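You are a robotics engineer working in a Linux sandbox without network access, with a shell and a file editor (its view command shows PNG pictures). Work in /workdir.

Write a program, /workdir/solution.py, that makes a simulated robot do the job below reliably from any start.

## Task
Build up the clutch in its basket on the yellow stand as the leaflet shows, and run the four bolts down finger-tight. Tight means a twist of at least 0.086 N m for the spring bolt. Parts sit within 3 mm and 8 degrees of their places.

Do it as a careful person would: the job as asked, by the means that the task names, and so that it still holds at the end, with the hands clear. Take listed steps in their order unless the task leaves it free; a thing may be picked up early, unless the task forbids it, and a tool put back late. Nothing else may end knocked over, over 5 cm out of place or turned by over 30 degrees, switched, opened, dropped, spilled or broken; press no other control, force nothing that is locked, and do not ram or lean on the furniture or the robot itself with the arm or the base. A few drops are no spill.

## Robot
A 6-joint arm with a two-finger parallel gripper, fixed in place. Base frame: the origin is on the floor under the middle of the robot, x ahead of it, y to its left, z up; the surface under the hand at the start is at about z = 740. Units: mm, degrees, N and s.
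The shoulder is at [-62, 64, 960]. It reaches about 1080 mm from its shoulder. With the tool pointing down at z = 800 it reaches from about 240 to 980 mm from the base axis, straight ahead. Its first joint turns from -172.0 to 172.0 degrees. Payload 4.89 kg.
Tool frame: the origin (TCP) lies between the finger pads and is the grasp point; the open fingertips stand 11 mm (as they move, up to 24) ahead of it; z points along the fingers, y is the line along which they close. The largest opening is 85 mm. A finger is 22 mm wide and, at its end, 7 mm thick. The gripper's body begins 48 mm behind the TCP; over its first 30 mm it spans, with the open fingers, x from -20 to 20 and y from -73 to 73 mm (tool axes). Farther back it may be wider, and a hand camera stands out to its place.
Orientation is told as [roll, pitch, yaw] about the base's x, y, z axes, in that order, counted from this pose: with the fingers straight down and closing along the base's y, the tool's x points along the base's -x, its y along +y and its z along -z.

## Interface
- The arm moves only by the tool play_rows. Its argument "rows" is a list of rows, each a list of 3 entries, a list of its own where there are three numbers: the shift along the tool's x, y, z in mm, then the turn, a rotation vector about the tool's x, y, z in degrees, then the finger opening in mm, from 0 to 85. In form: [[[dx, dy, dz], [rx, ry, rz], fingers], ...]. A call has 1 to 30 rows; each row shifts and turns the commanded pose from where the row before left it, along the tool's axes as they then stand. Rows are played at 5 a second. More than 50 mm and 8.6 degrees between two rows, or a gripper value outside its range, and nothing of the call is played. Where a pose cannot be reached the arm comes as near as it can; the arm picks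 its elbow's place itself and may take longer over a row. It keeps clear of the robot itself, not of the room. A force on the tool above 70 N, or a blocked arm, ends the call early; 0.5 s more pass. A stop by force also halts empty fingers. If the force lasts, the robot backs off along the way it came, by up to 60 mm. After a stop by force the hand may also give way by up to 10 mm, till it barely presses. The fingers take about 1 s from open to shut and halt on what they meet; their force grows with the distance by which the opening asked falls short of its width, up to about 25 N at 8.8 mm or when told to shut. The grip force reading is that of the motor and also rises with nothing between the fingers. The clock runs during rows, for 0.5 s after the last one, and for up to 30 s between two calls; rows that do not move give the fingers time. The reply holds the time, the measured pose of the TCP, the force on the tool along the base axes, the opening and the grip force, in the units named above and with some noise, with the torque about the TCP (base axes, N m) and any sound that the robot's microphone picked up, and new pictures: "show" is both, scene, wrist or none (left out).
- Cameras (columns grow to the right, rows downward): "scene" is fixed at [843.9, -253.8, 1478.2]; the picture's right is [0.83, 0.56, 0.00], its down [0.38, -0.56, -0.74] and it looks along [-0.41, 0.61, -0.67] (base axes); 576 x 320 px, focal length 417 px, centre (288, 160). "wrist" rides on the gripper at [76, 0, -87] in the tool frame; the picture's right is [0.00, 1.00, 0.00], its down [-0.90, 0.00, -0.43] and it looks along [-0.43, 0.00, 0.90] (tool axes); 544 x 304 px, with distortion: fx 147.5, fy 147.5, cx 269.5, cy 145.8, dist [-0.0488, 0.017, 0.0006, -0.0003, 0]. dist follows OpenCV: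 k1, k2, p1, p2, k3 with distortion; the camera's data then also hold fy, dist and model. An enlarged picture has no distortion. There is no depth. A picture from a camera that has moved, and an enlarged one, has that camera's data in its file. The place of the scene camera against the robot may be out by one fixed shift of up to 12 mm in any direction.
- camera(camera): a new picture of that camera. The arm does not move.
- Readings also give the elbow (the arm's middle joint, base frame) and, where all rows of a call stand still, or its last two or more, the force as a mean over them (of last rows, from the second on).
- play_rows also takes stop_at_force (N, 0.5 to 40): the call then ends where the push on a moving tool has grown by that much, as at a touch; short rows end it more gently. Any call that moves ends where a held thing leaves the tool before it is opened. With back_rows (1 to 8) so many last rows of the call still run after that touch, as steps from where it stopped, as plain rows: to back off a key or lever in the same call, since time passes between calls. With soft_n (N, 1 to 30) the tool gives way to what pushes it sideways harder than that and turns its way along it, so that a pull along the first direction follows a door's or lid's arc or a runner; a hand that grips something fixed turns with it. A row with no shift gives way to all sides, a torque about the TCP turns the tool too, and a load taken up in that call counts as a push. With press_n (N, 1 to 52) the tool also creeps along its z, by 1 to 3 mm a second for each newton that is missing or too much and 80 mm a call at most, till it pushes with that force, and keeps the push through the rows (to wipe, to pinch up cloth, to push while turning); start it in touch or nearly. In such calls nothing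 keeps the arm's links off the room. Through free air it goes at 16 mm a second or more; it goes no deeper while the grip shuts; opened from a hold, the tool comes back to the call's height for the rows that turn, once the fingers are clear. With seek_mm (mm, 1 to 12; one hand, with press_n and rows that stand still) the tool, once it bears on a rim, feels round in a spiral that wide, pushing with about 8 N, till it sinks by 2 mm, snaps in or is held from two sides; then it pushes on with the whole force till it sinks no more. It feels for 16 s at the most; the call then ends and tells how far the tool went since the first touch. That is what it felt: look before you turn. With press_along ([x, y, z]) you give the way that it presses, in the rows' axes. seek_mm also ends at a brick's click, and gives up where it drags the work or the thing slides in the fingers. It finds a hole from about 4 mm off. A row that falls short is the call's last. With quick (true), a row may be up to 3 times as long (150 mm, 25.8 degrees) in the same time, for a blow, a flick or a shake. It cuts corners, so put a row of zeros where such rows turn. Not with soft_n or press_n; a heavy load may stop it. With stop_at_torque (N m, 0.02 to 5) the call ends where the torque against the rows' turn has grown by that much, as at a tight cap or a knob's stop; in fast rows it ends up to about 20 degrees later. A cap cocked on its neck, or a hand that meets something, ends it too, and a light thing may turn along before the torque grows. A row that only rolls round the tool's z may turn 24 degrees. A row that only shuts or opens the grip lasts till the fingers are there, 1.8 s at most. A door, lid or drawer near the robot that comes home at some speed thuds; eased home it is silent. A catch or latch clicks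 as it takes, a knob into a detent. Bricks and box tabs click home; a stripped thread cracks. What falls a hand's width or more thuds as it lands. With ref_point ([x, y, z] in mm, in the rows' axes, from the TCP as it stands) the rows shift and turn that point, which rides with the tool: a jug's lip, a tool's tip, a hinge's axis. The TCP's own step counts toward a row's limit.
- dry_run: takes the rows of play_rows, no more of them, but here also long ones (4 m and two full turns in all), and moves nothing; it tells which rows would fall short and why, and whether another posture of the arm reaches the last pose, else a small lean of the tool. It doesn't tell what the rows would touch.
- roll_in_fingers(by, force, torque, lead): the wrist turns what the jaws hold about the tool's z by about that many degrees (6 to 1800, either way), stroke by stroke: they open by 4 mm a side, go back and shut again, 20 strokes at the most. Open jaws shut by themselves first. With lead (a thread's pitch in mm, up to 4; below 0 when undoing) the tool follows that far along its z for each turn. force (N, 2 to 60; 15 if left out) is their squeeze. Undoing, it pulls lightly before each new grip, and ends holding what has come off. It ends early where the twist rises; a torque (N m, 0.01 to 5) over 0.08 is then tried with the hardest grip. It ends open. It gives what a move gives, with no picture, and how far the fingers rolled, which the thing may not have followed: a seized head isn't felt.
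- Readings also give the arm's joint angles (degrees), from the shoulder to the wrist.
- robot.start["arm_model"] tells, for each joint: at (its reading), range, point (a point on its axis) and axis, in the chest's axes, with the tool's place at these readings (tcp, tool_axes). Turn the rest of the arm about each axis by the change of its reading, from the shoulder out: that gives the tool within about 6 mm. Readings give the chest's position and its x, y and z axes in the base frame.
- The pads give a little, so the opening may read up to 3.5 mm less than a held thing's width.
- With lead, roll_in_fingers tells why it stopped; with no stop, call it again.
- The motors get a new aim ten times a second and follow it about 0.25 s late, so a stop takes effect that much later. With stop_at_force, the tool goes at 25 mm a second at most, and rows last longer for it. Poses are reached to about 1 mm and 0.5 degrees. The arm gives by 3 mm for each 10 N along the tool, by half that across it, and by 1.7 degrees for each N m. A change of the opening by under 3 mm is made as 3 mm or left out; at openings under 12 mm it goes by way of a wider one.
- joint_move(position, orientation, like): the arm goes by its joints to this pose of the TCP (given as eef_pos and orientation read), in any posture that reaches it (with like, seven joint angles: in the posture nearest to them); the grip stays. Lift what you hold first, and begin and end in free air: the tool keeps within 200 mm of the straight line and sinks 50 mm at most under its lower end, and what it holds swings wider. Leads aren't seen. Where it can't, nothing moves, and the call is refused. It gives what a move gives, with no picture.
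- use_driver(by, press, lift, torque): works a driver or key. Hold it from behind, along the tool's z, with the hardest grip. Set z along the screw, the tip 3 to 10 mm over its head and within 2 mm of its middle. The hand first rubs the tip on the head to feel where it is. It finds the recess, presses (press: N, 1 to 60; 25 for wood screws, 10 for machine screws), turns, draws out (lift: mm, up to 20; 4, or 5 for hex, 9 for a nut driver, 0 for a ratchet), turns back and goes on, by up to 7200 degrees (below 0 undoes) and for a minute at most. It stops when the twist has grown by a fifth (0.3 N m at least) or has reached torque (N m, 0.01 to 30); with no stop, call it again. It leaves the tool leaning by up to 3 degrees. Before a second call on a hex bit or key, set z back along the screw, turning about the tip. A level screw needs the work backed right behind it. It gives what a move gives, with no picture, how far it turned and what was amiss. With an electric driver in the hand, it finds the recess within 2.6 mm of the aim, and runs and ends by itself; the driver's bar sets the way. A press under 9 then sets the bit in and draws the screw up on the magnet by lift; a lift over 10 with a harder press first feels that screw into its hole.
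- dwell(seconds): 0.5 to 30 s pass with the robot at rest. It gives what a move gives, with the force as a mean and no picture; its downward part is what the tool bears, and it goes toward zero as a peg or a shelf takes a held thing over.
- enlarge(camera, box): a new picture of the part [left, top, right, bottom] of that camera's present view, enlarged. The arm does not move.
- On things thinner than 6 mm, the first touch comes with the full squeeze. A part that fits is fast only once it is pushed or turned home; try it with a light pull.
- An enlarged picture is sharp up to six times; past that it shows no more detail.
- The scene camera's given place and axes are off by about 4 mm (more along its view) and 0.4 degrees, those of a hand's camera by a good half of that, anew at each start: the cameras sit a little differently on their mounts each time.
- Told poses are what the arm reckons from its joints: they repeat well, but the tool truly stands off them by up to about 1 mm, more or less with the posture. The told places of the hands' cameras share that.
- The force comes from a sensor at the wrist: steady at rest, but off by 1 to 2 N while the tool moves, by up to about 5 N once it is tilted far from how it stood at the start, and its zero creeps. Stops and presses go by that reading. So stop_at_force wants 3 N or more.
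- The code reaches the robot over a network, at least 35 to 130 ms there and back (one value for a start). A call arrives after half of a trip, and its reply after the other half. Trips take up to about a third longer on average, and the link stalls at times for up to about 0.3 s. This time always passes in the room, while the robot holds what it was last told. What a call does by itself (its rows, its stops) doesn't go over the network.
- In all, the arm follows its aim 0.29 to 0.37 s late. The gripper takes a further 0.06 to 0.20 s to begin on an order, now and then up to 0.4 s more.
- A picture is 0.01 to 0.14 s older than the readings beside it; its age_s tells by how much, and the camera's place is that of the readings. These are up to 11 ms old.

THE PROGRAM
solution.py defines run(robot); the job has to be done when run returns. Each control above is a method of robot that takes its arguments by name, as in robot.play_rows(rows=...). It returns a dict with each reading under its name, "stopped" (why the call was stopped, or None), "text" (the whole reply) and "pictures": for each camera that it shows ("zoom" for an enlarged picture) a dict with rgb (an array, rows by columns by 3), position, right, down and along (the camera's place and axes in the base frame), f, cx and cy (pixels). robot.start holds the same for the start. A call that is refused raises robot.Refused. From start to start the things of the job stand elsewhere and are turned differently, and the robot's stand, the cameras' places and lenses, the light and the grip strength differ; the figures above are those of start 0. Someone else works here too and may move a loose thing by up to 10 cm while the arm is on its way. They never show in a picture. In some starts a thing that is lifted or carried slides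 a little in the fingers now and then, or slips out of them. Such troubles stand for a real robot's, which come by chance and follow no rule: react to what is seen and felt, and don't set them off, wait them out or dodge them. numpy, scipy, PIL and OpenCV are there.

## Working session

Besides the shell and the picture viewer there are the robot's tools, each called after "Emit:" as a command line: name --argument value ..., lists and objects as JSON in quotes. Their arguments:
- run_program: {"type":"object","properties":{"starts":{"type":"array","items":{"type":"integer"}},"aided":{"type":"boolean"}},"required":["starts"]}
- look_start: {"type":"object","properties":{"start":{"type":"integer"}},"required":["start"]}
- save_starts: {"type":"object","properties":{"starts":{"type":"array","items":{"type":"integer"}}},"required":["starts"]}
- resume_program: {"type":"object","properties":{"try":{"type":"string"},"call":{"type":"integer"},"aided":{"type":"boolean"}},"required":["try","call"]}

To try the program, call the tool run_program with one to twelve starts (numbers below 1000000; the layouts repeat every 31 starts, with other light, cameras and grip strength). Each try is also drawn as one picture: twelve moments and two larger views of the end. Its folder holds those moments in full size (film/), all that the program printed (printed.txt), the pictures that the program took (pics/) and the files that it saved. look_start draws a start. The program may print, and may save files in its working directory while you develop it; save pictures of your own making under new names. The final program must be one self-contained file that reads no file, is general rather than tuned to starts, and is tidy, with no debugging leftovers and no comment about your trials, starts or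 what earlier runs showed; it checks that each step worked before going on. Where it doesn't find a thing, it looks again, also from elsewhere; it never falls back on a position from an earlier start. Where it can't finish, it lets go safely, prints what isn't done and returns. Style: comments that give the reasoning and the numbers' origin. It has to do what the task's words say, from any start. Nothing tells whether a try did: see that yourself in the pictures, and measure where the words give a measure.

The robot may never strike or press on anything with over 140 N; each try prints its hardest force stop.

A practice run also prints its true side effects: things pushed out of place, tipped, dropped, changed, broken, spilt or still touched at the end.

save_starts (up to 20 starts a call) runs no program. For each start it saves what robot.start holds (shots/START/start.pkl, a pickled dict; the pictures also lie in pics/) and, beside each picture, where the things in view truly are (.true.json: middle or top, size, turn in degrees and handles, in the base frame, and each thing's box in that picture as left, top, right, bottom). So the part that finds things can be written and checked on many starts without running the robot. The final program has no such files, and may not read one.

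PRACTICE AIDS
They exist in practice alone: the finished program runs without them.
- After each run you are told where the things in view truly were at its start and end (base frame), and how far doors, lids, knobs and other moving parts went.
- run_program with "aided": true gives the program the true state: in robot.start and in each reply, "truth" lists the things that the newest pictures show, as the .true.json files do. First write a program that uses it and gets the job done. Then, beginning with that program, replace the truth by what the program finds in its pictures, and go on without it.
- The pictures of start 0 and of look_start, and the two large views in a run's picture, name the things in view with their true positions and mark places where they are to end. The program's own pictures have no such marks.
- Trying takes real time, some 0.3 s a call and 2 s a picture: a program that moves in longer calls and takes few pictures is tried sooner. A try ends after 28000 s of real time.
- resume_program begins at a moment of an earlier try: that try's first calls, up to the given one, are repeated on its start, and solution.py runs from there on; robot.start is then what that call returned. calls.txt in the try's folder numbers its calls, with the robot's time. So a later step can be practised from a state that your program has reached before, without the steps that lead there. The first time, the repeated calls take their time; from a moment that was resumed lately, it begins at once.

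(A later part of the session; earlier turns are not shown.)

View /tmp/a.png

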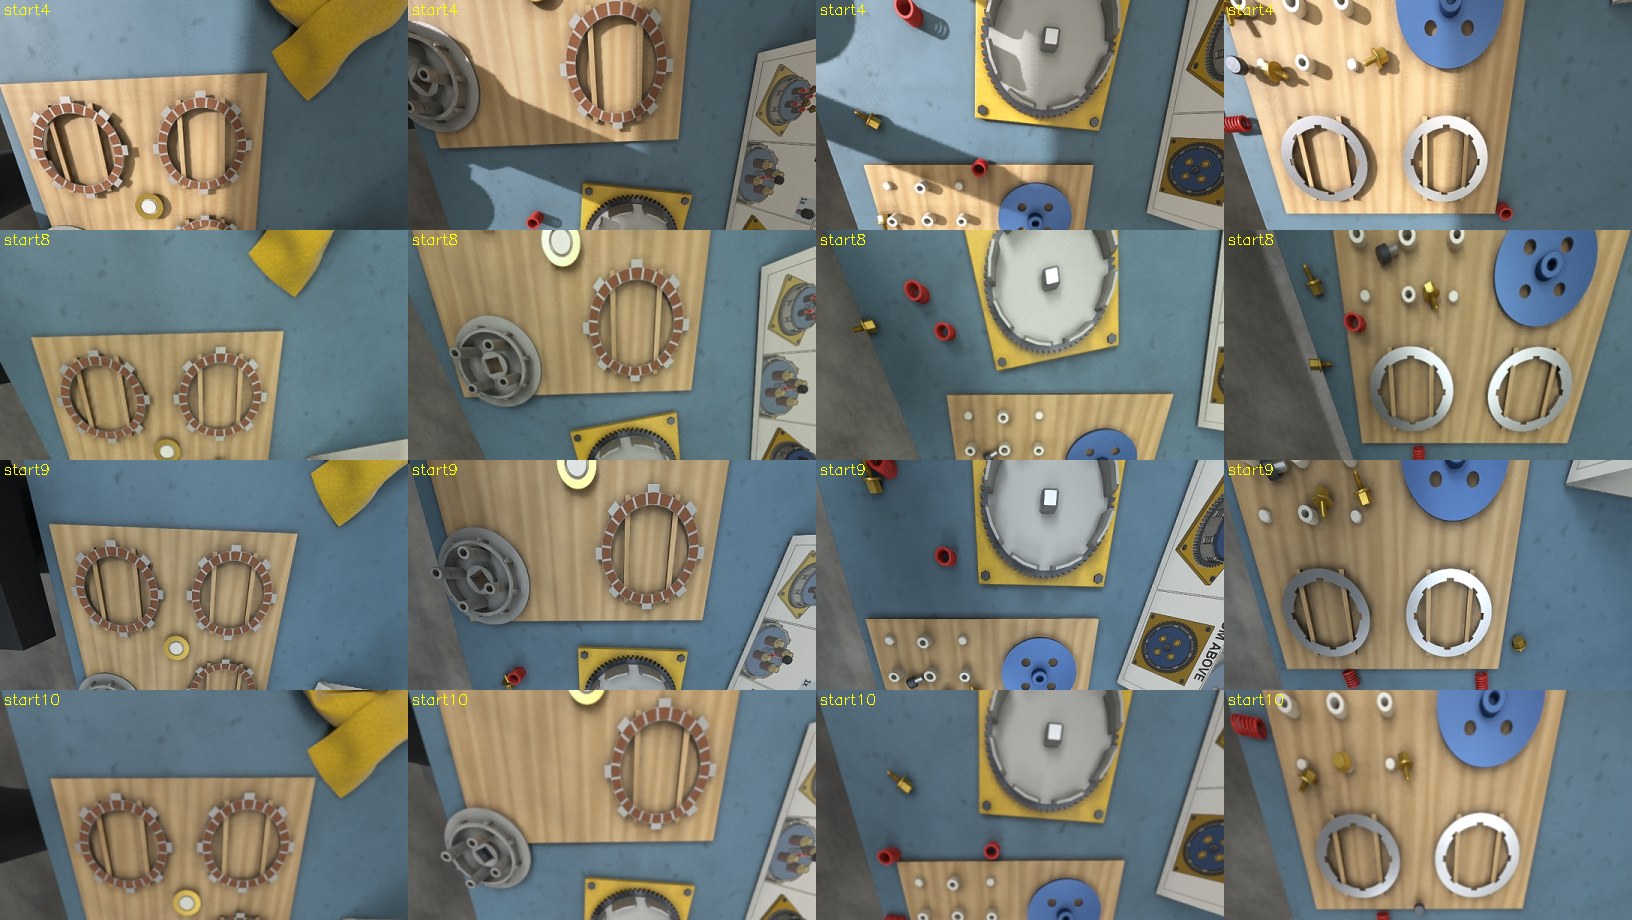

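View /tmp/b.png

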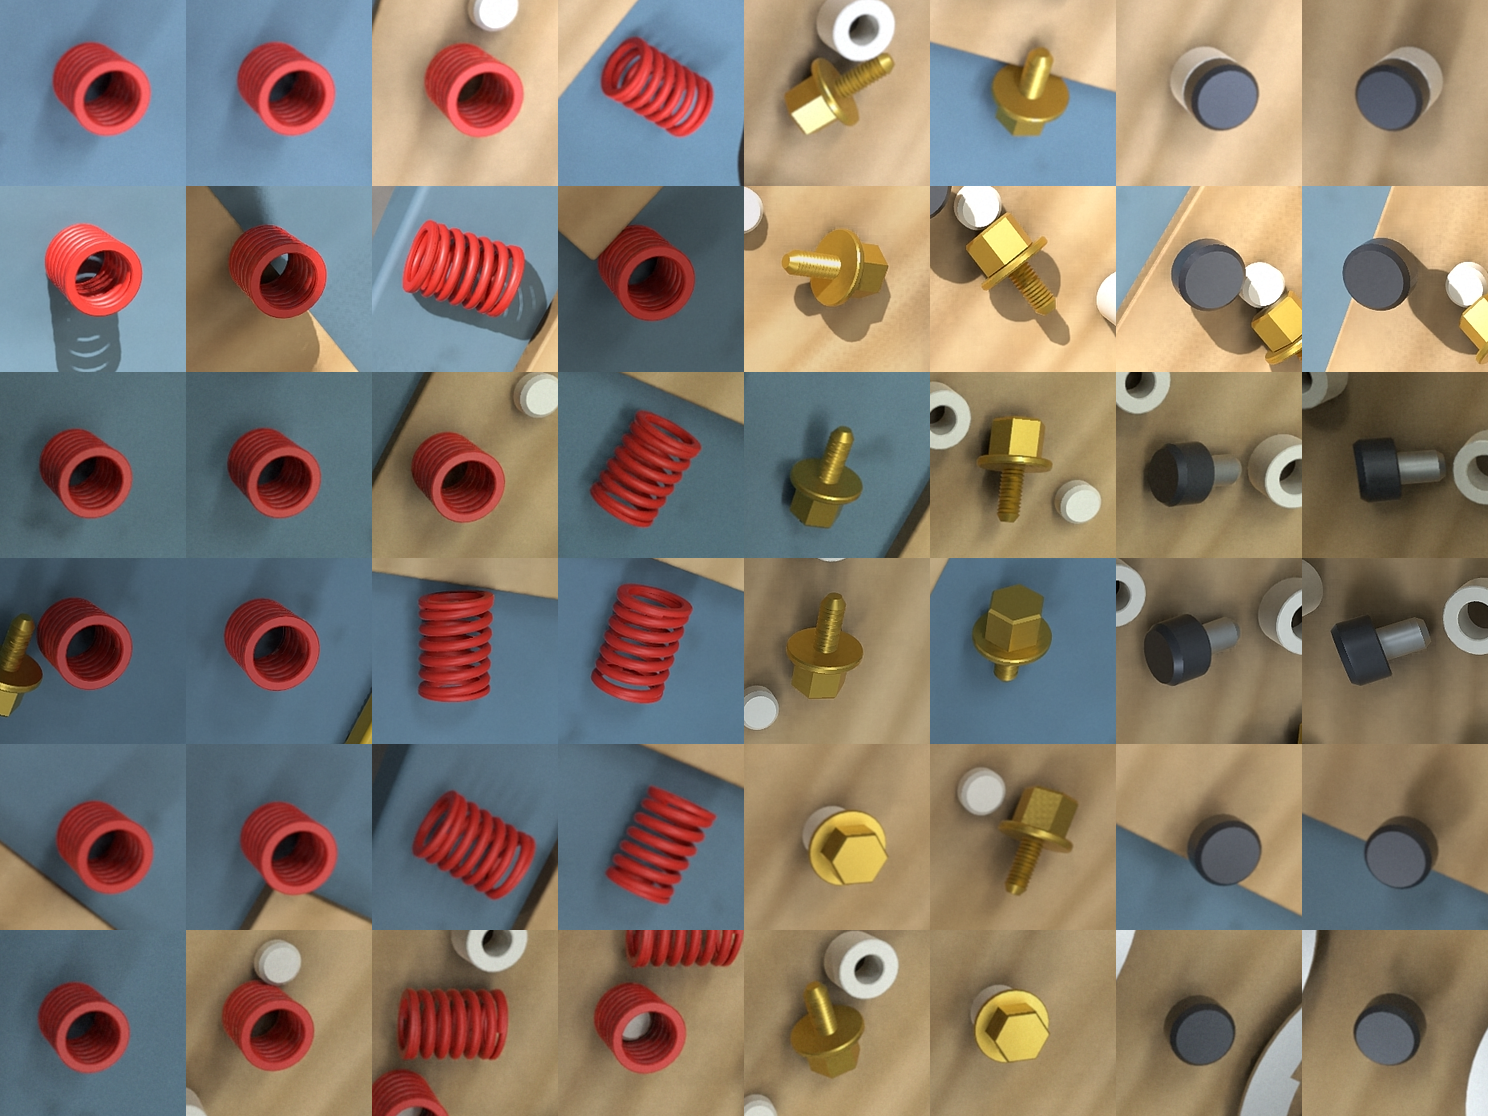

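```bash
cd /workdir && ls -la . src dev runs && cat src/a_core.py
```

```text
.:
total 56
drwxr-xr-x  8 agent agent  4096 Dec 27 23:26 .
drwxr-xr-x 22 root  root   4096 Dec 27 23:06 ..
drwxr-xr-x  2 agent agent  4096 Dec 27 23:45 dev
drwxr-xr-x  2 agent agent  4096 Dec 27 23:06 pics
drwxr-xr-x 14 agent agent  4096 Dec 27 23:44 runs
drwxr-xr-x 22 agent agent  4096 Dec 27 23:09 shots
-rw-r--r--  1 agent agent 20482 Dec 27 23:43 solution.py
drwxr-xr-x  2 agent agent  4096 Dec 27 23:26 src
drwxr-xr-x  3 agent agent  4096 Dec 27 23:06 start0

dev:
total 80
drwxr-xr-x 2 agent agent 4096 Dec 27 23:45 .
drwxr-xr-x 8 agent agent 4096 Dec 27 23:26 ..
-rw-r--r-- 1 agent agent  467 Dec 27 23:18 P0.pkl
-rw-r--r-- 1 agent agent 1224 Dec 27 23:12 e1.py
-rw-r--r-- 1 agent agent 2329 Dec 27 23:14 e2.py
-rw-r--r-- 1 agent agent 1321 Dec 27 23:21 e3.py
-rw-r--r-- 1 agent agent 5753 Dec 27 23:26 e4.py
-rw-r--r-- 1 agent agent 2490 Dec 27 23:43 e5.py
-rw-r--r-- 1 agent agent 4243 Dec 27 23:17 geo.py
-rw-r--r-- 1 agent agent 1301 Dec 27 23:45 ld.py
-rw-r--r-- 1 agent agent 2822 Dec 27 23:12 lib0.py
-rw-r--r-- 1 agent agent 1411 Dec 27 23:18 m1.py
-rw-r--r-- 1 agent agent  323 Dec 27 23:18 m2.py
-rw-r--r-- 1 agent agent 2964 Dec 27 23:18 m3.py
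-rw-r--r-- 1 agent agent 1945 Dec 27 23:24 m4.py
-rw-r--r-- 1 agent agent  919 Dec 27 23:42 m5.py
-rw-r--r-- 1 agent agent  426 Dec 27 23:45 m6.py
-rwxr-xr-x 1 agent agent  962 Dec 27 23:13 mont.py

runs:
total 56
drwxr-xr-x 14 agent agent 4096 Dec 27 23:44 .
drwxr-xr-x  8 agent agent 4096 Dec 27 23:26 ..
drwxr-xr-x  3 agent agent 4096 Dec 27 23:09 002_start1
drwxr-xr-x  4 agent agent 4096 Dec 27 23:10 003_start0
drwxr-xr-x  4 agent agent 4096 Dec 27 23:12 004_start0
drwxr-xr-x  4 agent agent 4096 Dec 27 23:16 005_start0
drwxr-xr-x  4 agent agent 4096 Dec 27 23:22 006_start0
drwxr-xr-x  4 agent agent 4096 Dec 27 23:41 007_start1
drwxr-xr-x  4 agent agent 4096 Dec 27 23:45 008_start10
drwxr-xr-x  4 agent agent 4096 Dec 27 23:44 008_start13
drwxr-xr-x  4 agent agent 4096 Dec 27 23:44 008_start3
drwxr-xr-x  4 agent agent 4096 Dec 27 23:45 008_start4
drwxr-xr-x  4 agent agent 4096 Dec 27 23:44 008_start8
drwxr-xr-x  4 agent agent 4096 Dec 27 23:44 008_start9

src:
total 32
drwxr-xr-x 2 agent agent  4096 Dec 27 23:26 .
drwxr-xr-x 8 agent agent  4096 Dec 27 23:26 ..
-rw-r--r-- 1 agent agent 16609 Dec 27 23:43 a_core.py
-rw-r--r-- 1 agent agent  1383 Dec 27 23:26 b_parts.py
import cv2
import numpy as np
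from scipy.optimize import least_squares
from scipy.spatial.transform import Rotation

X, Y, Z = np.eye(3)


# ---------------------------------------------------------------- poses

def unit(v):
    return v / (np.linalg.norm(v, axis=-1, keepdims=True) + 1e-12)


def spin(vector):
    """The rotation matrix of a rotation vector in degrees."""
    return Rotation.from_rotvec(vector, degrees=True).as_matrix()


def spin_of(R):
    return Rotation.from_matrix(R).as_rotvec(degrees=True)


def pose(p=(0, 0, 0), R=np.eye(3)):
    T = np.eye(4)
    T[:3, :3], T[:3, 3] = R, p
    return T


def inverse(T):
    return pose(-T[:3, :3].T @ T[:3, 3], T[:3, :3].T)


def carry(T, points):
    return np.asarray(points, float) @ T[:3, :3].T + T[:3, 3]


def shifted(T, by):
    return pose(T[:3, 3] + by, T[:3, :3])


def level(p, yaw=0.0):
    return pose(p, spin(yaw * Z))


def heading(yaw):
    return np.array([np.cos(np.radians(yaw)), np.sin(np.radians(yaw)), 0.0])


def bearing(v):
    return float(np.degrees(np.arctan2(v[1], v[0])))


def wrap(angle, period=360.0):
    return (angle + period / 2) % period - period / 2


def angle_between(a, b):
    return float(np.degrees(np.arctan2(np.linalg.norm(np.cross(a, b)), np.dot(a, b))))


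def swing(a, b):
    """The shortest rotation that takes direction a to direction b."""
    axis = np.cross(a, b)
    return spin(unit(axis if np.linalg.norm(axis) > 1e-9 else X) * angle_between(a, b))


def tilt_of(T):
    return angle_between(T[:3, 2], Z)


def yaw_of(T):
    return bearing(swing(T[:3, 2], Z) @ T[:3, 0])


def apart(a, b):
    """Distance on the level."""
    return float(np.hypot(a[0] - b[0], a[1] - b[1]))


DOWN = np.diag([-1.0, 1.0, -1.0])      # the tool's axes at orientation [0, 0, 0]


def pointing(yaw, lean=0.0):
    """Tool axes with the camera looking along yaw; lean swings the fingertips that way."""
    return spin(yaw * Z) @ DOWN @ spin(-lean * Y)


# ---------------------------------------------------------------- the arm

# Lengths between the joints, read off arm_model.
TOOL_LENGTH, WRIST_LENGTH, WRIST_ASIDE, ARM_LENGTH = 242.0, 100.0, 133.5, 817.0


def tip_reach(opening):
    """How far the fingertips stand ahead of the TCP. They ride on 57 mm links, which
    gives the stated 11 mm when open and 24 mm when shut."""
    return 24.3 - 57.15 + np.sqrt(57.15 ** 2 - (opening / 2 - 5.2) ** 2)


class Trouble(Exception):
    """A step did not work out; whoever catches it looks again and retries."""


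class Arm:
    def __init__(self, robot):
        self.robot = robot
        self.shoulder = np.add(robot.start["chest position"], robot.start["arm_model"]["point"][0])
        self.read(robot.start)
        self.opening = min(85.0, self.width)

    def read(self, reply):
        self.reply = reply
        R = Rotation.from_euler("xyz", reply["orientation"], degrees=True).as_matrix() @ DOWN
        self.T = pose(reply["eef_pos"], R)
        self.width = reply["gripper_width"]
        self.force = np.array(reply["wrist_force"], float)
        self.joints = np.array(reply["joint angles"], float)
        return reply

    @property
    def p(self):
        return self.T[:3, 3].copy()

    @property
    def R(self):
        return self.T[:3, :3].copy()

    def still(self, count=1):
        return [[[0, 0, 0], [0, 0, 0], float(self.opening)]] * count

    def rows(self, path):
        """Rows that lead through the poses of path, which begins at the present one."""
        steps = [inverse(a) @ b for a, b in zip(path, path[1:])]
        return [[s[:3, 3].tolist(), spin_of(s[:3, :3]).tolist(), float(self.opening)] for s in steps]

    def play(self, rows, **options):
        """Plays the rows and returns why they were cut short, or None."""
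        for i in range(0, len(rows), 30):
            reply = self.read(self.robot.play_rows(rows=rows[i:i + 30], **options))
            if reply["stopped"]:
                return reply["stopped"]
        return None

    def leg(self, a, b, step):
        """Poses from a (left out) to b, eased at both ends. The turn about the vertical
        goes the way round that the last joint's range of +-175 degrees allows."""
        def parts(T):
            lean = swing(-Z, T[:3, 2])
            azimuth = self.azimuth(T[:3, 3])
            yaw = azimuth + wrap(bearing(-(lean.T @ T[:3, 0])) - azimuth)
            return spin_of(lean), yaw
        (lean_a, yaw_a), (lean_b, yaw_b) = parts(a), parts(b)
        shift = b[:3, 3] - a[:3, 3]
        turn = np.hypot(np.linalg.norm(lean_b - lean_a), yaw_b - yaw_a)
        count = max(1, int(np.ceil(max(np.linalg.norm(shift) / step, turn / 7.6))))
        weights = np.array([0.3, 0.7] + [1.0] * (count - 2) + [0.7, 0.3] if count > 1 else [1.0])
        return [pose(a[:3, 3] + t * shift,
                     spin(lean_a + t * (lean_b - lean_a)) @ pointing(yaw_a + t * (yaw_b - yaw_a)))
                for t in np.cumsum(weights) / weights.sum()]

    def azimuth(self, p):
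        """The first joint's angle for a wrist over p."""
        v = np.asarray(p, float) - self.shoulder
        return bearing(v) - np.degrees(np.arcsin(min(1.0, WRIST_ASIDE / np.hypot(v[0], v[1]))))

    def wrist(self, T):
        """Points along the wrist's housings with the tool at T; None where the arm can't do it."""
        centre = T[:3, 3] - TOOL_LENGTH * T[:3, 2]
        azimuth = self.azimuth(centre)
        side = heading(azimuth + 90)
        out = unit(np.cross(T[:3, 2], side))
        knuckle = centre - WRIST_LENGTH * out
        forearm = knuckle - WRIST_ASIDE * side
        if (np.linalg.norm(forearm - self.shoulder) > ARM_LENGTH - 12        # keep the elbow bent
                or min(apart(centre, self.shoulder), apart(T[:3, 3], self.shoulder)) < 205
                or angle_between(-out, T[:3, 0]) > 150):                     # the last joint has +-175
            return None
        return np.array([centre, (centre + knuckle) / 2, knuckle, (knuckle + forearm) / 2, forearm])

    def move(self, *goals, step=35.0):
        """Moves through free air; the still rows at the end let the arm come to rest."""
        path = [self.T]
        for goal in goals:
            path += self.leg(path[-1], goal, step)
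        why = self.play(self.rows(path) + self.still(2))
        if why:
            raise Trouble("a move was cut short: " + why)

    def settle(self, goal, within=0.3):
        """Takes out the arm's own error of up to 1 mm. The joints ignore steps much under
        a millimetre, so each correction goes by way of a point 2 mm back."""
        for attempt in range(6):
            off = np.linalg.norm((goal[:3, 3] - self.p) * [1, 1, 0.6])
            if off < within + 0.04 * attempt and np.linalg.norm(spin_of(self.R.T @ goal[:3, :3])) < 0.45:
                return
            self.play(self.rows([self.T, shifted(goal, 2 * Z), goal]) + self.still())

    def feel(self, by, force=4.0, step=4.0):
        """Moves by that vector unless it touches something; tells whether it did."""
        count = max(1, int(np.ceil(np.linalg.norm(by) / step)))
        path = [shifted(self.T, np.asarray(by) * i / count) for i in range(count + 1)]
        return bool(self.play(self.rows(path) + self.still(), stop_at_force=force))

    def fingers(self, opening):
        self.opening = float(np.clip(opening, 0, 85))
        self.play(self.still())
        return self.width


# ---------------------------------------------------------------- cameras

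CAMERA_AT = np.array([76.0, 0.0, -87.0])      # the hand camera in the tool frame
CAMERA_AXES = np.array([[0, 1, 0], [-0.9029, 0, -0.4299], [-0.4299, 0, 0.9029]])


def camera_pose(picture):
    u, _, vt = np.linalg.svd(np.array([picture["right"], picture["down"], picture["along"]]).T)
    return pose(picture["position"], u @ vt)


class View:
    """An undistorted picture. mount = [shift, turn] in the camera's own axes mends its told pose."""

    def __init__(self, picture, mount=np.zeros(6), hand=None, opening=85.0):
        self.rgb = picture["rgb"]
        self.smooth = cv2.GaussianBlur(self.rgb.astype(np.float32), (0, 0), 0.8)
        self.f, self.centre = picture["f"], np.array([picture["cx"], picture["cy"]])
        self.told = camera_pose(picture)
        self.hand, self.opening = hand, opening
        self.mend(mount)

    def mend(self, mount):
        self.eye = carry(self.told, mount[:3])
        self.axes = spin(mount[3:]) @ self.told[:3, :3].T

    def depth(self, points):
        return (np.asarray(points, float) - self.eye) @ self.axes[2]

    def project(self, points):
        q = (np.asarray(points, float) - self.eye) @ self.axes.T
        return q[..., :2] / np.maximum(q[..., 2:], 1.0) * self.f + self.centre

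    def ray(self, pixels):
        q = (np.asarray(pixels, float) - self.centre) / self.f
        return unit(np.concatenate([q, np.ones(q.shape[:-1] + (1,))], -1) @ self.axes)

    def at_height(self, pixels, z):
        d = self.ray(pixels)
        return self.eye + d * (z - self.eye[2]) / d[..., 2:]

    def sees(self, points, margin=3):
        """Which points lie in the picture and not behind a finger or the gripper's body."""
        uv = self.project(points)
        height, width = self.rgb.shape[:2]
        seen = ((uv >= margin) & (uv < [width - 1 - margin, height - 1 - margin])).all(-1)
        if self.hand is not None:
            back = inverse(self.hand)
            eye = carry(back, self.eye)
            ray = carry(back, points) - eye
            ray[np.abs(ray) < 1e-9] = 1e-9
            for low, high in hand_boxes(self.opening):
                a, b = (low - 0.3 - eye) / ray, (high + 0.3 - eye) / ray
                enter, leave = np.minimum(a, b).max(-1), np.maximum(a, b).min(-1)
                seen &= ~((enter < leave) & (enter > 0) & (enter < 1))
        return seen

    def sample(self, image, pixels):
        pixels = np.asarray(pixels, np.float32)
        return cv2.remap(image, pixels[..., 0], pixels[..., 1], cv2.INTER_LINEAR,
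                         borderMode=cv2.BORDER_REPLICATE)


def hand_boxes(opening):
    """Pads, finger backs, links and body as boxes (low, high) in the tool frame."""
    gap, tip = opening / 2, tip_reach(opening)
    boxes = [([-38, -38, -100], [38, 38, -48])]
    for side in (1, -1):
        for half, inner, outer, rear, front in ((11, gap, gap + 7, tip - 38, tip),
                                                (8, gap + 7, gap + 18, tip - 38, tip - 16),
                                                (20, min(gap, 10), gap + 22, -60, tip - 38),
                                                (14, gap + 22, max(gap + 31, 62), -70, tip - 50)):
            y = sorted((side * inner, side * outer))
            boxes.append(([-half, y[0], rear], [half, y[1], front]))
    return np.array(boxes, float)


class Eyes:
    def __init__(self, arm):
        self.arm = arm
        self.mount = np.zeros(6)
        self.told = arm.robot.start["pictures"]["wrist"]
        # The arm may still creep after a move's reply, so a picture's own camera pose says
        # best where the hand was. The start, where all is at rest, ties the two together.
        self.hand_from_camera = inverse(camera_pose(self.told)) @ arm.T

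    def look(self, point, radius):
        """An enlarged hand-camera picture that holds a ball of that radius about point."""
        told = self.told
        height, width = told["rgb"].shape[:2]
        q = CAMERA_AXES @ (carry(inverse(self.arm.T), point) - CAMERA_AT) - self.mount[:3]
        middle = q[:2] / q[2] * told["f"] + [told["cx"], told["cy"]]
        half = radius * told["f"] * np.linalg.norm(q) / q[2] ** 2
        half = float(np.clip(half, height / 12, height / 2))      # six times is the most that is sharp
        middle = np.clip(middle, half, [width - half, height - half])
        reply = self.arm.robot.enlarge(camera="wrist", box=[*(middle - half).tolist(), *(middle + half).tolist()])
        picture = reply["pictures"]["zoom"]
        self.arm.T = camera_pose(picture) @ self.hand_from_camera
        return View(picture, self.mount, self.arm.T, self.arm.width)


# ---------------------------------------------------------------- fitting edge models
# A model is an array of rows [point, tangent], in the part's own frame.

def arc(radius, z, count=48, centre=(0, 0), span=(0, 360)):
    a = np.radians(span[0] + (np.arange(count) + 0.5) / count * (span[1] - span[0]))
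    return np.c_[centre[0] + radius * np.cos(a), centre[1] + radius * np.sin(a), np.full(count, z),
                 -np.sin(a), np.cos(a), np.zeros(count)]


def line(a, b, count=4):
    a, b = np.array(a, float), np.array(b, float)
    t = (np.arange(count)[:, None] + 0.5) / count
    return np.c_[a + (b - a) * t, np.tile(unit(b - a), (count, 1))]


def placed(T, edges):
    return np.c_[carry(T, edges[:, :3]), edges[:, 3:] @ T[:3, :3].T]


def repeated(times, *edges, first=0.0):
    return np.vstack([placed(level((0, 0, 0), first + 360 * i / times), np.vstack(edges)) for i in range(times)])


def across(view, edges, reach):
    """For each edge point: its pixel, its normal, offsets along that and the pixels there."""
    uv = view.project(edges[:, :3])
    along = unit(view.project(edges[:, :3] + 0.01 * edges[:, 3:]) - uv)
    normal = np.c_[-along[:, 1], along[:, 0]]
    offsets = np.arange(-np.ceil(reach) - 1, np.ceil(reach) + 1.01, 0.5)
    return uv, normal, offsets, [uv[:, None] + offsets[:, None] * normal[:, None] + side * along[:, None]
                                 for side in (-1.5, 0, 1.5)]


def find_edges(view, edges, reach):
    """The likeliest colour step within reach (pixels) of each edge point: pixel, normal, found."""
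    uv, normal, offsets, tracks = across(view, edges, reach)
    colour = sum(view.sample(view.smooth, track) for track in tracks) / 3
    step = np.linalg.norm(colour[:, 2:] - colour[:, :-2], axis=2)
    offsets = offsets[1:-1]
    inner = step[:, 1:-1]
    peak = (inner >= step[:, :-2]) & (inner > step[:, 2:]) & (inner > 3.0)      # 3 levels: above the grain
    merit = np.where(peak, np.sqrt(inner) * np.exp(-0.5 * (offsets[1:-1] / (0.6 * reach)) ** 2), 0)
    i, k = np.arange(len(uv)), merit.argmax(1) + 1
    bend = step[i, k - 1] - 2 * step[i, k] + step[i, k + 1] - 1e-9
    found = offsets[k] + np.clip(0.25 * (step[i, k - 1] - step[i, k + 1]) / bend, -0.5, 0.5)
    return uv + found[:, None] * normal, normal, merit.max(1) > 0


def fit(views, model, T, spread, reaches=(3.0, 1.5, 0.8, 0.5), finder=find_edges):
    """Refines pose T so that the model lies on the pictures' edges.

    spread: how far T is trusted, [mm along x, y, z, degrees about x, y, z] in its own axes.
    reaches: how far edges are sought in each round, in mm.
    Returns the pose and the share of the visible edge points that an edge bears out.
    """
    first, weight, share = T, 1 / np.array(spread, float), 0.0
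    for reach in reaches:
        matches, visible = [], 0
        for view in views:
            edges = model(view, T) if callable(model) else model
            world = placed(T, edges)
            seen = view.sees(world[:, :3])
            if seen.sum() < 4:
                continue
            pixels = max(2.0, reach * view.f / view.depth(T[:3, 3]))
            target, normal, found = finder(view, world[seen], pixels)
            matches.append((view, edges[seen][found, :3], target[found], normal[found], max(0.5, pixels / 5)))
            visible += seen.sum()
        if not matches:
            return T, 0.0
        for _ in range(6):
            drift = inverse(first) @ T
            H = np.diag(weight ** 2)
            g = -H @ np.r_[drift[:3, 3], spin_of(drift[:3, :3])]
            close = 0
            for view, points, target, normal, scale in matches:
                q = (carry(T, points) - view.eye) @ view.axes.T
                miss = ((target - q[:, :2] / q[:, 2:] * view.f - view.centre) * normal).sum(1)
                slope = np.c_[normal, -(normal * q[:, :2]).sum(1) / q[:, 2]] * view.f / q[:, 2:]
                slope = slope @ view.axes @ T[:3, :3]
                J = np.c_[slope, np.radians(np.cross(points, slope))]
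                # Cauchy weights; neighbouring points err alike, so each counts as a tenth.
                w = 0.1 / (scale ** 2 + miss ** 2)
                H, g = H + (J.T * w) @ J, g + (J.T * w) @ miss
                close += (np.abs(miss) < max(1.0, 0.3 * view.f / view.depth(T[:3, 3]))).sum()
            step = np.linalg.solve(H, g)
            T = T @ pose(step[:3], spin(step[3:]))
            share = close / visible
    return T, share
```

```bash
cd /workdir && cat src/b_parts.py dev/e4.py dev/e5.py dev/ld.py dev/mont.py
```

```text
# ---------------------------------------------------------------- the parts
# Sizes were measured in enlarged pictures. Each part's frame has its origin in the
# middle of its underside and z along its axis.

TABLE, BOARD = 740.0, 749.0

STAND_EDGES = repeated(4, line([74.6, -70, 12], [74.6, 70, 12], 20))
SHAFT_EDGES = repeated(4, line([5.45, -4, 46], [5.45, 4, 46], 8))
FLOOR, RIM = 26.0, 52.0            # the basket's floor and the top of its wall, over the table

WASHER_EDGES = np.vstack([arc(18.95, 2), arc(11.3, 2, 36)])

POST_CIRCLE, POST_TOP, DRUM_TOP = 26.0, 47.0, 21.0
POST_EDGES = repeated(4, arc(3.15, POST_TOP, 16, (POST_CIRCLE, 0)), arc(4.5, POST_TOP, 16, (POST_CIRCLE, 0)), first=45)
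HUB_EDGES = np.vstack([arc(52, 4, 64), arc(34.9, DRUM_TOP, 48), POST_EDGES])

FRICTION_EDGES = np.vstack([arc(42.7, 3, 64), repeated(
    8, arc(52.7, 3, 6, span=(9, 36)), line([59.3, -5, 3], [59.3, 5, 3]),
    line([54, 5.77, 3], [58.5, 5.77, 3], 3), line([54, -5.77, 3], [58.5, -5.77, 3], 3))])

STEEL_EDGES = np.vstack([arc(52.3, 2, 64), repeated(
    8, arc(39.65, 2, 6, span=(9, 36)), line([42.7, -3, 2], [42.7, 3, 2]),
    line([40, 4.05, 2], [42.2, 4.05, 2], 3), line([40, -4.05, 2], [42.2, -4.05, 2], 3))])

PLATE_EDGES = np.vstack([arc(52, 8, 64), repeated(4, arc(6.3, 8, 16, (POST_CIRCLE, 0)), first=45),
                         arc(10.2, 22, 24), arc(5.4, 22, 16)])

import pickle
def truth(robot,name,near=None,cam='scene'):
    t=robot.camera(camera=cam)['truth']
    t=t['things'] if isinstance(t,dict) else t
    c=[x for x in t if x['name']==name]
    if near is not None: c.sort(key=lambda x:apart(x['centre'],near))
    return c
def show(T): return '%s yaw %.2f tilt %.2f'%(T[:3,3].round(2),yaw_of(T),tilt_of(T))
def calibrate(arm,eyes,B):
    views=[]; az=arm.azimuth(B[:3,3]); top=B[:3,3]+46*Z
    for dy,lean,h,back in ((0,0,190,0),(-100,0,150,0),(100,0,150,0),(50,22,130,110),(-40,-18,160,20)):
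        R=pointing(az+dy,lean); eye=top+h*Z-back*heading(az+dy)
        arm.move(pose(eye-R@CAMERA_AT,R))
        views+=[(eyes.look(top-25*Z,85),np.vstack([STAND_EDGES,SHAFT_EDGES]))]
    x=np.r_[np.zeros(6),B[:3,3],yaw_of(B)]
    for reach in (14,8,5,3,2,2):
        M=[]
        for v,E in views:
            v.mend(x[:6]); W=placed(level(x[6:9],x[9]),E); s=v.sees(W[:,:3]); t,n,f=find_edges(v,W[s],reach); M.append((v,E[s][f,:3],t[f],n[f]))
        def res(x):
            o=[x[:3]/3,x[3:6]/.3]
            for v,P,t,n in M: v.mend(x[:6]); o.append(((v.project(carry(level(x[6:9],x[9]),P))-t)*n).sum(1))
            return np.concatenate(o)
        r=least_squares(res,x,loss='cauchy',f_scale=max(.4,reach/6)); x=r.x
    print('cal',x.round(2),np.median(abs(r.fun)).round(2)); eyes.mount=x[:6]
    return level(x[6:9],x[9])
def run(robot):
    arm=Arm(robot); eyes=Eyes(arm); log=[]
    def keep(name,v): cv2.imwrite(name+'.png',v.rgb[:,:,::-1]); log.append((name,v)); return v
    T0=robot.start['truth']; T0=T0['things'] if isinstance(T0,dict) else T0
    def guess(t): return level([t['centre'][0],t['centre'][1],t['foot_top_z'][0]],t['yaw'])
    B=guess([t for t in T0 if t['name']=='clutch basket'][0])
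    arm.move(pose(B[:3,3]+200*Z,arm.R))
    B=calibrate(arm,eyes,B); b=B[:3,3]
    HI=880
    def hi(T): return pose([T[0,3],T[1,3],HI],T[:3,:3])
    def inspect(name,t,E,r,yaw):
        G=guess(t); R=pointing(yaw); eye=G[:3,3]*[1,1,0]+(HI+87)*Z
        arm.move(hi(arm.T),pose(eye-R@CAMERA_AT,R)); v=keep(name+'_see',eyes.look(G[:3,3],r))
        T,s=fit([v],E,G,[3,3,.5,.5,.5,3]); print(name,'seen',show(T),round(s,2),t['centre'],t['yaw']); return T
    def near_yaw(yaw,period,p): az=arm.azimuth(p); return az+wrap(yaw-az,period)
    def grab(name,T,G,opening,shut,E,r):
        arm.opening=opening; arm.move(hi(G),shifted(G,14*Z)); arm.settle(shifted(G,14*Z))
        print('  touch',arm.feel(G[:3,3]-arm.p),(arm.p-G[:3,3]).round(1)); H=inverse(arm.T)@T
        arm.fingers(shut); print('  width',arm.width,arm.reply['grasp_force'],arm.force,arm.reply['stopped'])
        arm.move(shifted(arm.T,20*Z),step=8); arm.move(hi(arm.T)); print('  lifted',arm.width,arm.reply['grasp_force'],arm.force)
        v=keep(name+'_held',eyes.look((arm.T@H)[:3,3],r))
        N,s=fit([v],E,arm.T@H,[1,1,1,2,2,2]); print('  in hand moved',show(inverse(arm.T@H)@N),round(s,2)); return inverse(arm.T)@N
    def put(name,H,goal,hover,opening,E,r,extra=0):
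        G=goal@inverse(H); arm.move(hi(G),shifted(G,hover*Z),step=25); arm.settle(shifted(G,hover*Z))
        v=keep(name+'_over',eyes.look((arm.T@H)[:3,3],r))
        N,s=fit([v],E,arm.T@H,[1,1,1,2,2,2]); print('  over moved',show(inverse(arm.T@H)@N),round(s,2))
        t=arm.feel(G[:3,3]-arm.p-extra*Z); print('  touch',t,(arm.p-G[:3,3]).round(1),arm.force)
        arm.fingers(opening); print('  open',arm.width,arm.reply['stopped'],arm.reply['text'].split('\n')[-1][:100]); arm.move(hi(arm.T))
        R=arm.R; arm.opening=85; arm.move(pose(b*[1,1,0]+(HI+70)*Z-R@CAMERA_AT,R)); keep(name+'_done',eyes.look(b+40*Z,66))
        for t in truth(robot,name.split('#')[0],b,'wrist')[:3]: print('  truth',t['centre'],t['yaw'],t['tilt'],t['foot_top_z'])
    # washer
    t=truth(robot,'thrust washer')[0]; yaw=arm.azimuth(t['centre']); T=inspect('thrust washer',t,WASHER_EDGES,28,yaw)
    G=pose(T[:3,3]+(tip_reach(38)-2.5)*Z,pointing(yaw)); H=grab('thrust washer',T,G,48,0,WASHER_EDGES,28)
    put('thrust washer',H,level(b+(FLOOR+2.5)*Z,yaw_of(T)),28,46,WASHER_EDGES,28,2)
    t=truth(robot,'clutch hub')[0]; yaw=near_yaw(t['yaw']+45,90,t['centre']); T=inspect('clutch hub',t,HUB_EDGES,60,yaw)
    yaw=near_yaw(yaw_of(T)+45,90,t['centre'])
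    G=pose(T[:3,3]+(POST_TOP-16+tip_reach(63))*Z,pointing(yaw)); H=grab('clutch hub',T,G,73,0,HUB_EDGES,60)
    goal=level(b+(FLOOR+2)*Z,yaw_of(T)+near_yaw(yaw_of(B)+45,90,b)-yaw)
    put('clutch hub',H,goal,22,72,HUB_EDGES,60,2)
    HT,s=fit([log[-1][1]],HUB_EDGES,goal,[1,1,1,.5,.5,3]); print('hub in',show(HT),s)
    for k,(name,E,mode) in enumerate((('friction plate',FRICTION_EDGES,'pinch'),('steel plate',STEEL_EDGES,'pinch'),('friction plate',FRICTION_EDGES,'in'),('steel plate',STEEL_EDGES,'in'),('friction plate',FRICTION_EDGES,'pinch'))):
        t=truth(robot,name,b); t=[x for x in t if apart(x['centre'],b)>50][0]; nm=name+'#%d'%k; print(mode)
        fr=name[0]=='f'; ri,ro=(42.7,59.3) if fr else (39.65,52.3); yi=np.sqrt(ri**2-121)
        T=inspect(nm,t,E,66,arm.azimuth(t['centre']))
        if mode=='pinch':
            yaw=near_yaw(yaw_of(T),180,t['centre']); w=ro-yi; side=1
            G=pose(T[:3,3]+side*(yi+ro)/2*heading(yaw+90)+(tip_reach(w)-2)*Z,pointing(yaw)); H=grab(nm,T,G,w+10,0,E,66); op=w+6
            z=RIM+2.7 if not fr else FLOOR+2+DRUM_TOP+2.7
        else:
            yaw=near_yaw(yaw_of(T),180,t['centre']); w=2*(yi-7)
            G=pose(T[:3,3]+(tip_reach(w)-2)*Z,pointing(yaw)); H=grab(nm,T,G,w-10,min(85,w+10),E,66); op=w-6
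            z=FLOOR+2+DRUM_TOP+2.7
        ref=B if fr else HT
        goal=level([ref[0,3],ref[1,3],b[2]+z],yaw_of(T)+near_yaw(yaw_of(ref),90,b)-yaw)
        put(nm,H,goal,8,op,E,66)
    pickle.dump([(n,v.__dict__) for n,v in log],open('log.pkl','wb'))

import pickle
def run(robot):
    arm=Arm(robot); eyes=Eyes(arm); log=[]; known={}
    enl=robot.enlarge
    class Spy:
        def __getattr__(s,k): return getattr(robot,k)
        def enlarge(s,**k):
            r=enl(**k); s.pic=r['pictures']['zoom']; note(r); return r
    def note(r):
        t=r.get('truth',[]); t=t['things'] if isinstance(t,dict) else t
        spy.truth=t
        for x in t:
            for k in list(known):
                if k[0]==x['name'] and apart(k[1],x['centre'])<3: del known[k]
            known[(x['name'],tuple(x['centre']))]=x
    spy=Spy(); arm.robot=spy; note(robot.start)
    def shot(name,p,r,t=None):
        v=eyes.look(p,r); log.append(dict(name=name,pic=spy.pic,hand=v.hand,opening=v.opening,truth=spy.truth,t=t)); return v
    b=[t for t in known.values() if t['name']=='clutch basket'][0]
    yaw=[t for t in known.values() if t['name']=='steel plate'][0]['yaw']
    B=level([b['centre'][0],b['centre'][1],740],b['yaw']); F=level(B[:3,3],yaw)
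    arm.move(pose(B[:3,3]+220*Z,pointing(arm.azimuth(B[:3,3]))))
    def eye_at(eye,R):
        T=pose(eye-R@CAMERA_AT,R)
        for k in range(40):
            if arm.wrist(T) is not None: break
            d=unit((T[:3,3]-arm.shoulder)*[1,1,0]); T=shifted(T,10*d*(1 if apart(T[:3,3],arm.shoulder)<400 else -1))
        arm.move(T)
    for i,x in enumerate((-400,-170,60,290)):
        eye_at(carry(F,[x,-30,300]),pointing(yaw)); shot('survey%d'%i,carry(F,[x+5,-30,0]),125)
    az=arm.azimuth(B[:3,3]); top=B[:3,3]+46*Z
    for i,(dy,lean,h,back) in enumerate(((0,0,190,0),(-100,0,160,0),(100,0,160,0),(50,22,160,110),(-40,-18,160,20))):
        eye_at(top+h*Z-back*heading(az+dy),pointing(az+dy,lean if i!=3 else 20)); shot('cal%d'%i,top-25*Z,85)
    todo=sorted(known.values(),key=lambda t:carry(inverse(F),t['centre'])[0]); n=0
    for t in todo:
        c=np.array(t['centre']); az=arm.azimuth(c); n+=1
        if t['name'] in('clutch spring','spring bolt','lifter pin'):
            for s in (-1,1):
                eye_at(c*[1,1,0]+947*Z-45*heading(az)+55*s*heading(az+90),pointing(az)); shot('%s%d_%d'%(t['name'].split()[1],n,s>0),c,36,t)
        elif t['name'] in('clutch hub','thrust washer','pressure plate'):
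            eye_at(c*[1,1,0]+947*Z,pointing(az)); shot(t['name'].split()[0]+str(n),c,75 if 'wash' not in t['name'] else 36,t)
    pickle.dump(dict(log=log,start=robot.start,known=list(known.values())),open('log.pkl','wb'))
    print(len(known),'things',len(log),'pictures')
import glob,pickle,os
exec(''.join(open(f).read() for f in sorted(glob.glob('/workdir/src/*.py'))))
np.set_printoptions(suppress=True,precision=2,linewidth=160)
def rundir(run): return sorted(glob.glob('/workdir/runs/%s*'%run))[-1]
def show(T): return '%s yaw %.2f tilt %.2f'%(T[:3,3].round(2),yaw_of(T),tilt_of(T))
def draw(v,E,s=1,col=(0,255,0),im=None):
    if im is None: im=cv2.resize(v.rgb[:,:,::-1],None,fx=s,fy=s,interpolation=cv2.INTER_CUBIC)
    if len(E):
        for (u,w),ok in zip(v.project(E[:,:3]),v.sees(E[:,:3])):
            if abs(u)<5e3 and abs(w)<5e3: cv2.circle(im,(int((u+.5)*s),int((w+.5)*s)),1 if s>1 else 0,col if ok else (255,0,255),-1)
    return im
def grid(ims,cols,path='/tmp/a.png'):
    H=max(i.shape[0] for i in ims); W=max(i.shape[1] for i in ims); rows=(len(ims)+cols-1)//cols
    o=np.zeros((rows*H,cols*W,3),np.uint8)
    for k,i in enumerate(ims): o[k//cols*H:k//cols*H+i.shape[0],k%cols*W:k%cols*W+i.shape[1]]=i if i.ndim==3 else i[...,None]
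    cv2.imwrite(path,o)
def label(im,t): cv2.putText(im,str(t),(3,14),0,0.5,(0,255,255),1); return im
def data(name):
    return pickle.load(open('/workdir/runs/%s/log.pkl'%name,'rb'))
def view_of(e,mount=np.zeros(6)): return View(e['pic'],mount,e['hand'],e['opening'])
SETS=['008_start%d'%s for s in (3,4,8,9,10,13)]
#!/usr/bin/env python3
import sys,cv2,numpy as np,glob,os
# usage: mont.py run cols names...
run=sys.argv[1]; cols=int(sys.argv[2])
d=run if os.path.isdir(run) else sorted(glob.glob('/workdir/runs/%s*'%run))[-1]
ims=[]
sc=float(os.environ.get('S',1)); sq=os.environ.get('SQ')
for n in sys.argv[3:]:
    for f in sorted(glob.glob(d+'/'+n+'.png')+glob.glob(d+'/'+n+'.jpg')):
        im=cv2.imread(f)
        if sq: h,w=im.shape[:2]; im=im[:,max(0,(w-h)//2):(w+h)//2].copy()
        if sc!=1: im=cv2.resize(im,None,fx=sc,fy=sc,interpolation=cv2.INTER_CUBIC if sc>1 else cv2.INTER_AREA)
        cv2.putText(im,os.path.basename(f)[:-4],(3,14),0,0.5,(0,255,255),1); ims.append(im)
H=max(i.shape[0] for i in ims); W=max(i.shape[1] for i in ims)
rows=(len(ims)+cols-1)//cols
o=np.zeros((rows*H,cols*W,3),np.uint8)
for k,i in enumerate(ims): o[k//cols*H:k//cols*H+i.shape[0],k%cols*W:k%cols*W+i.shape[1]]=i
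cv2.imwrite(os.environ.get('O','/tmp/a.png'),o); print(o.shape)
```

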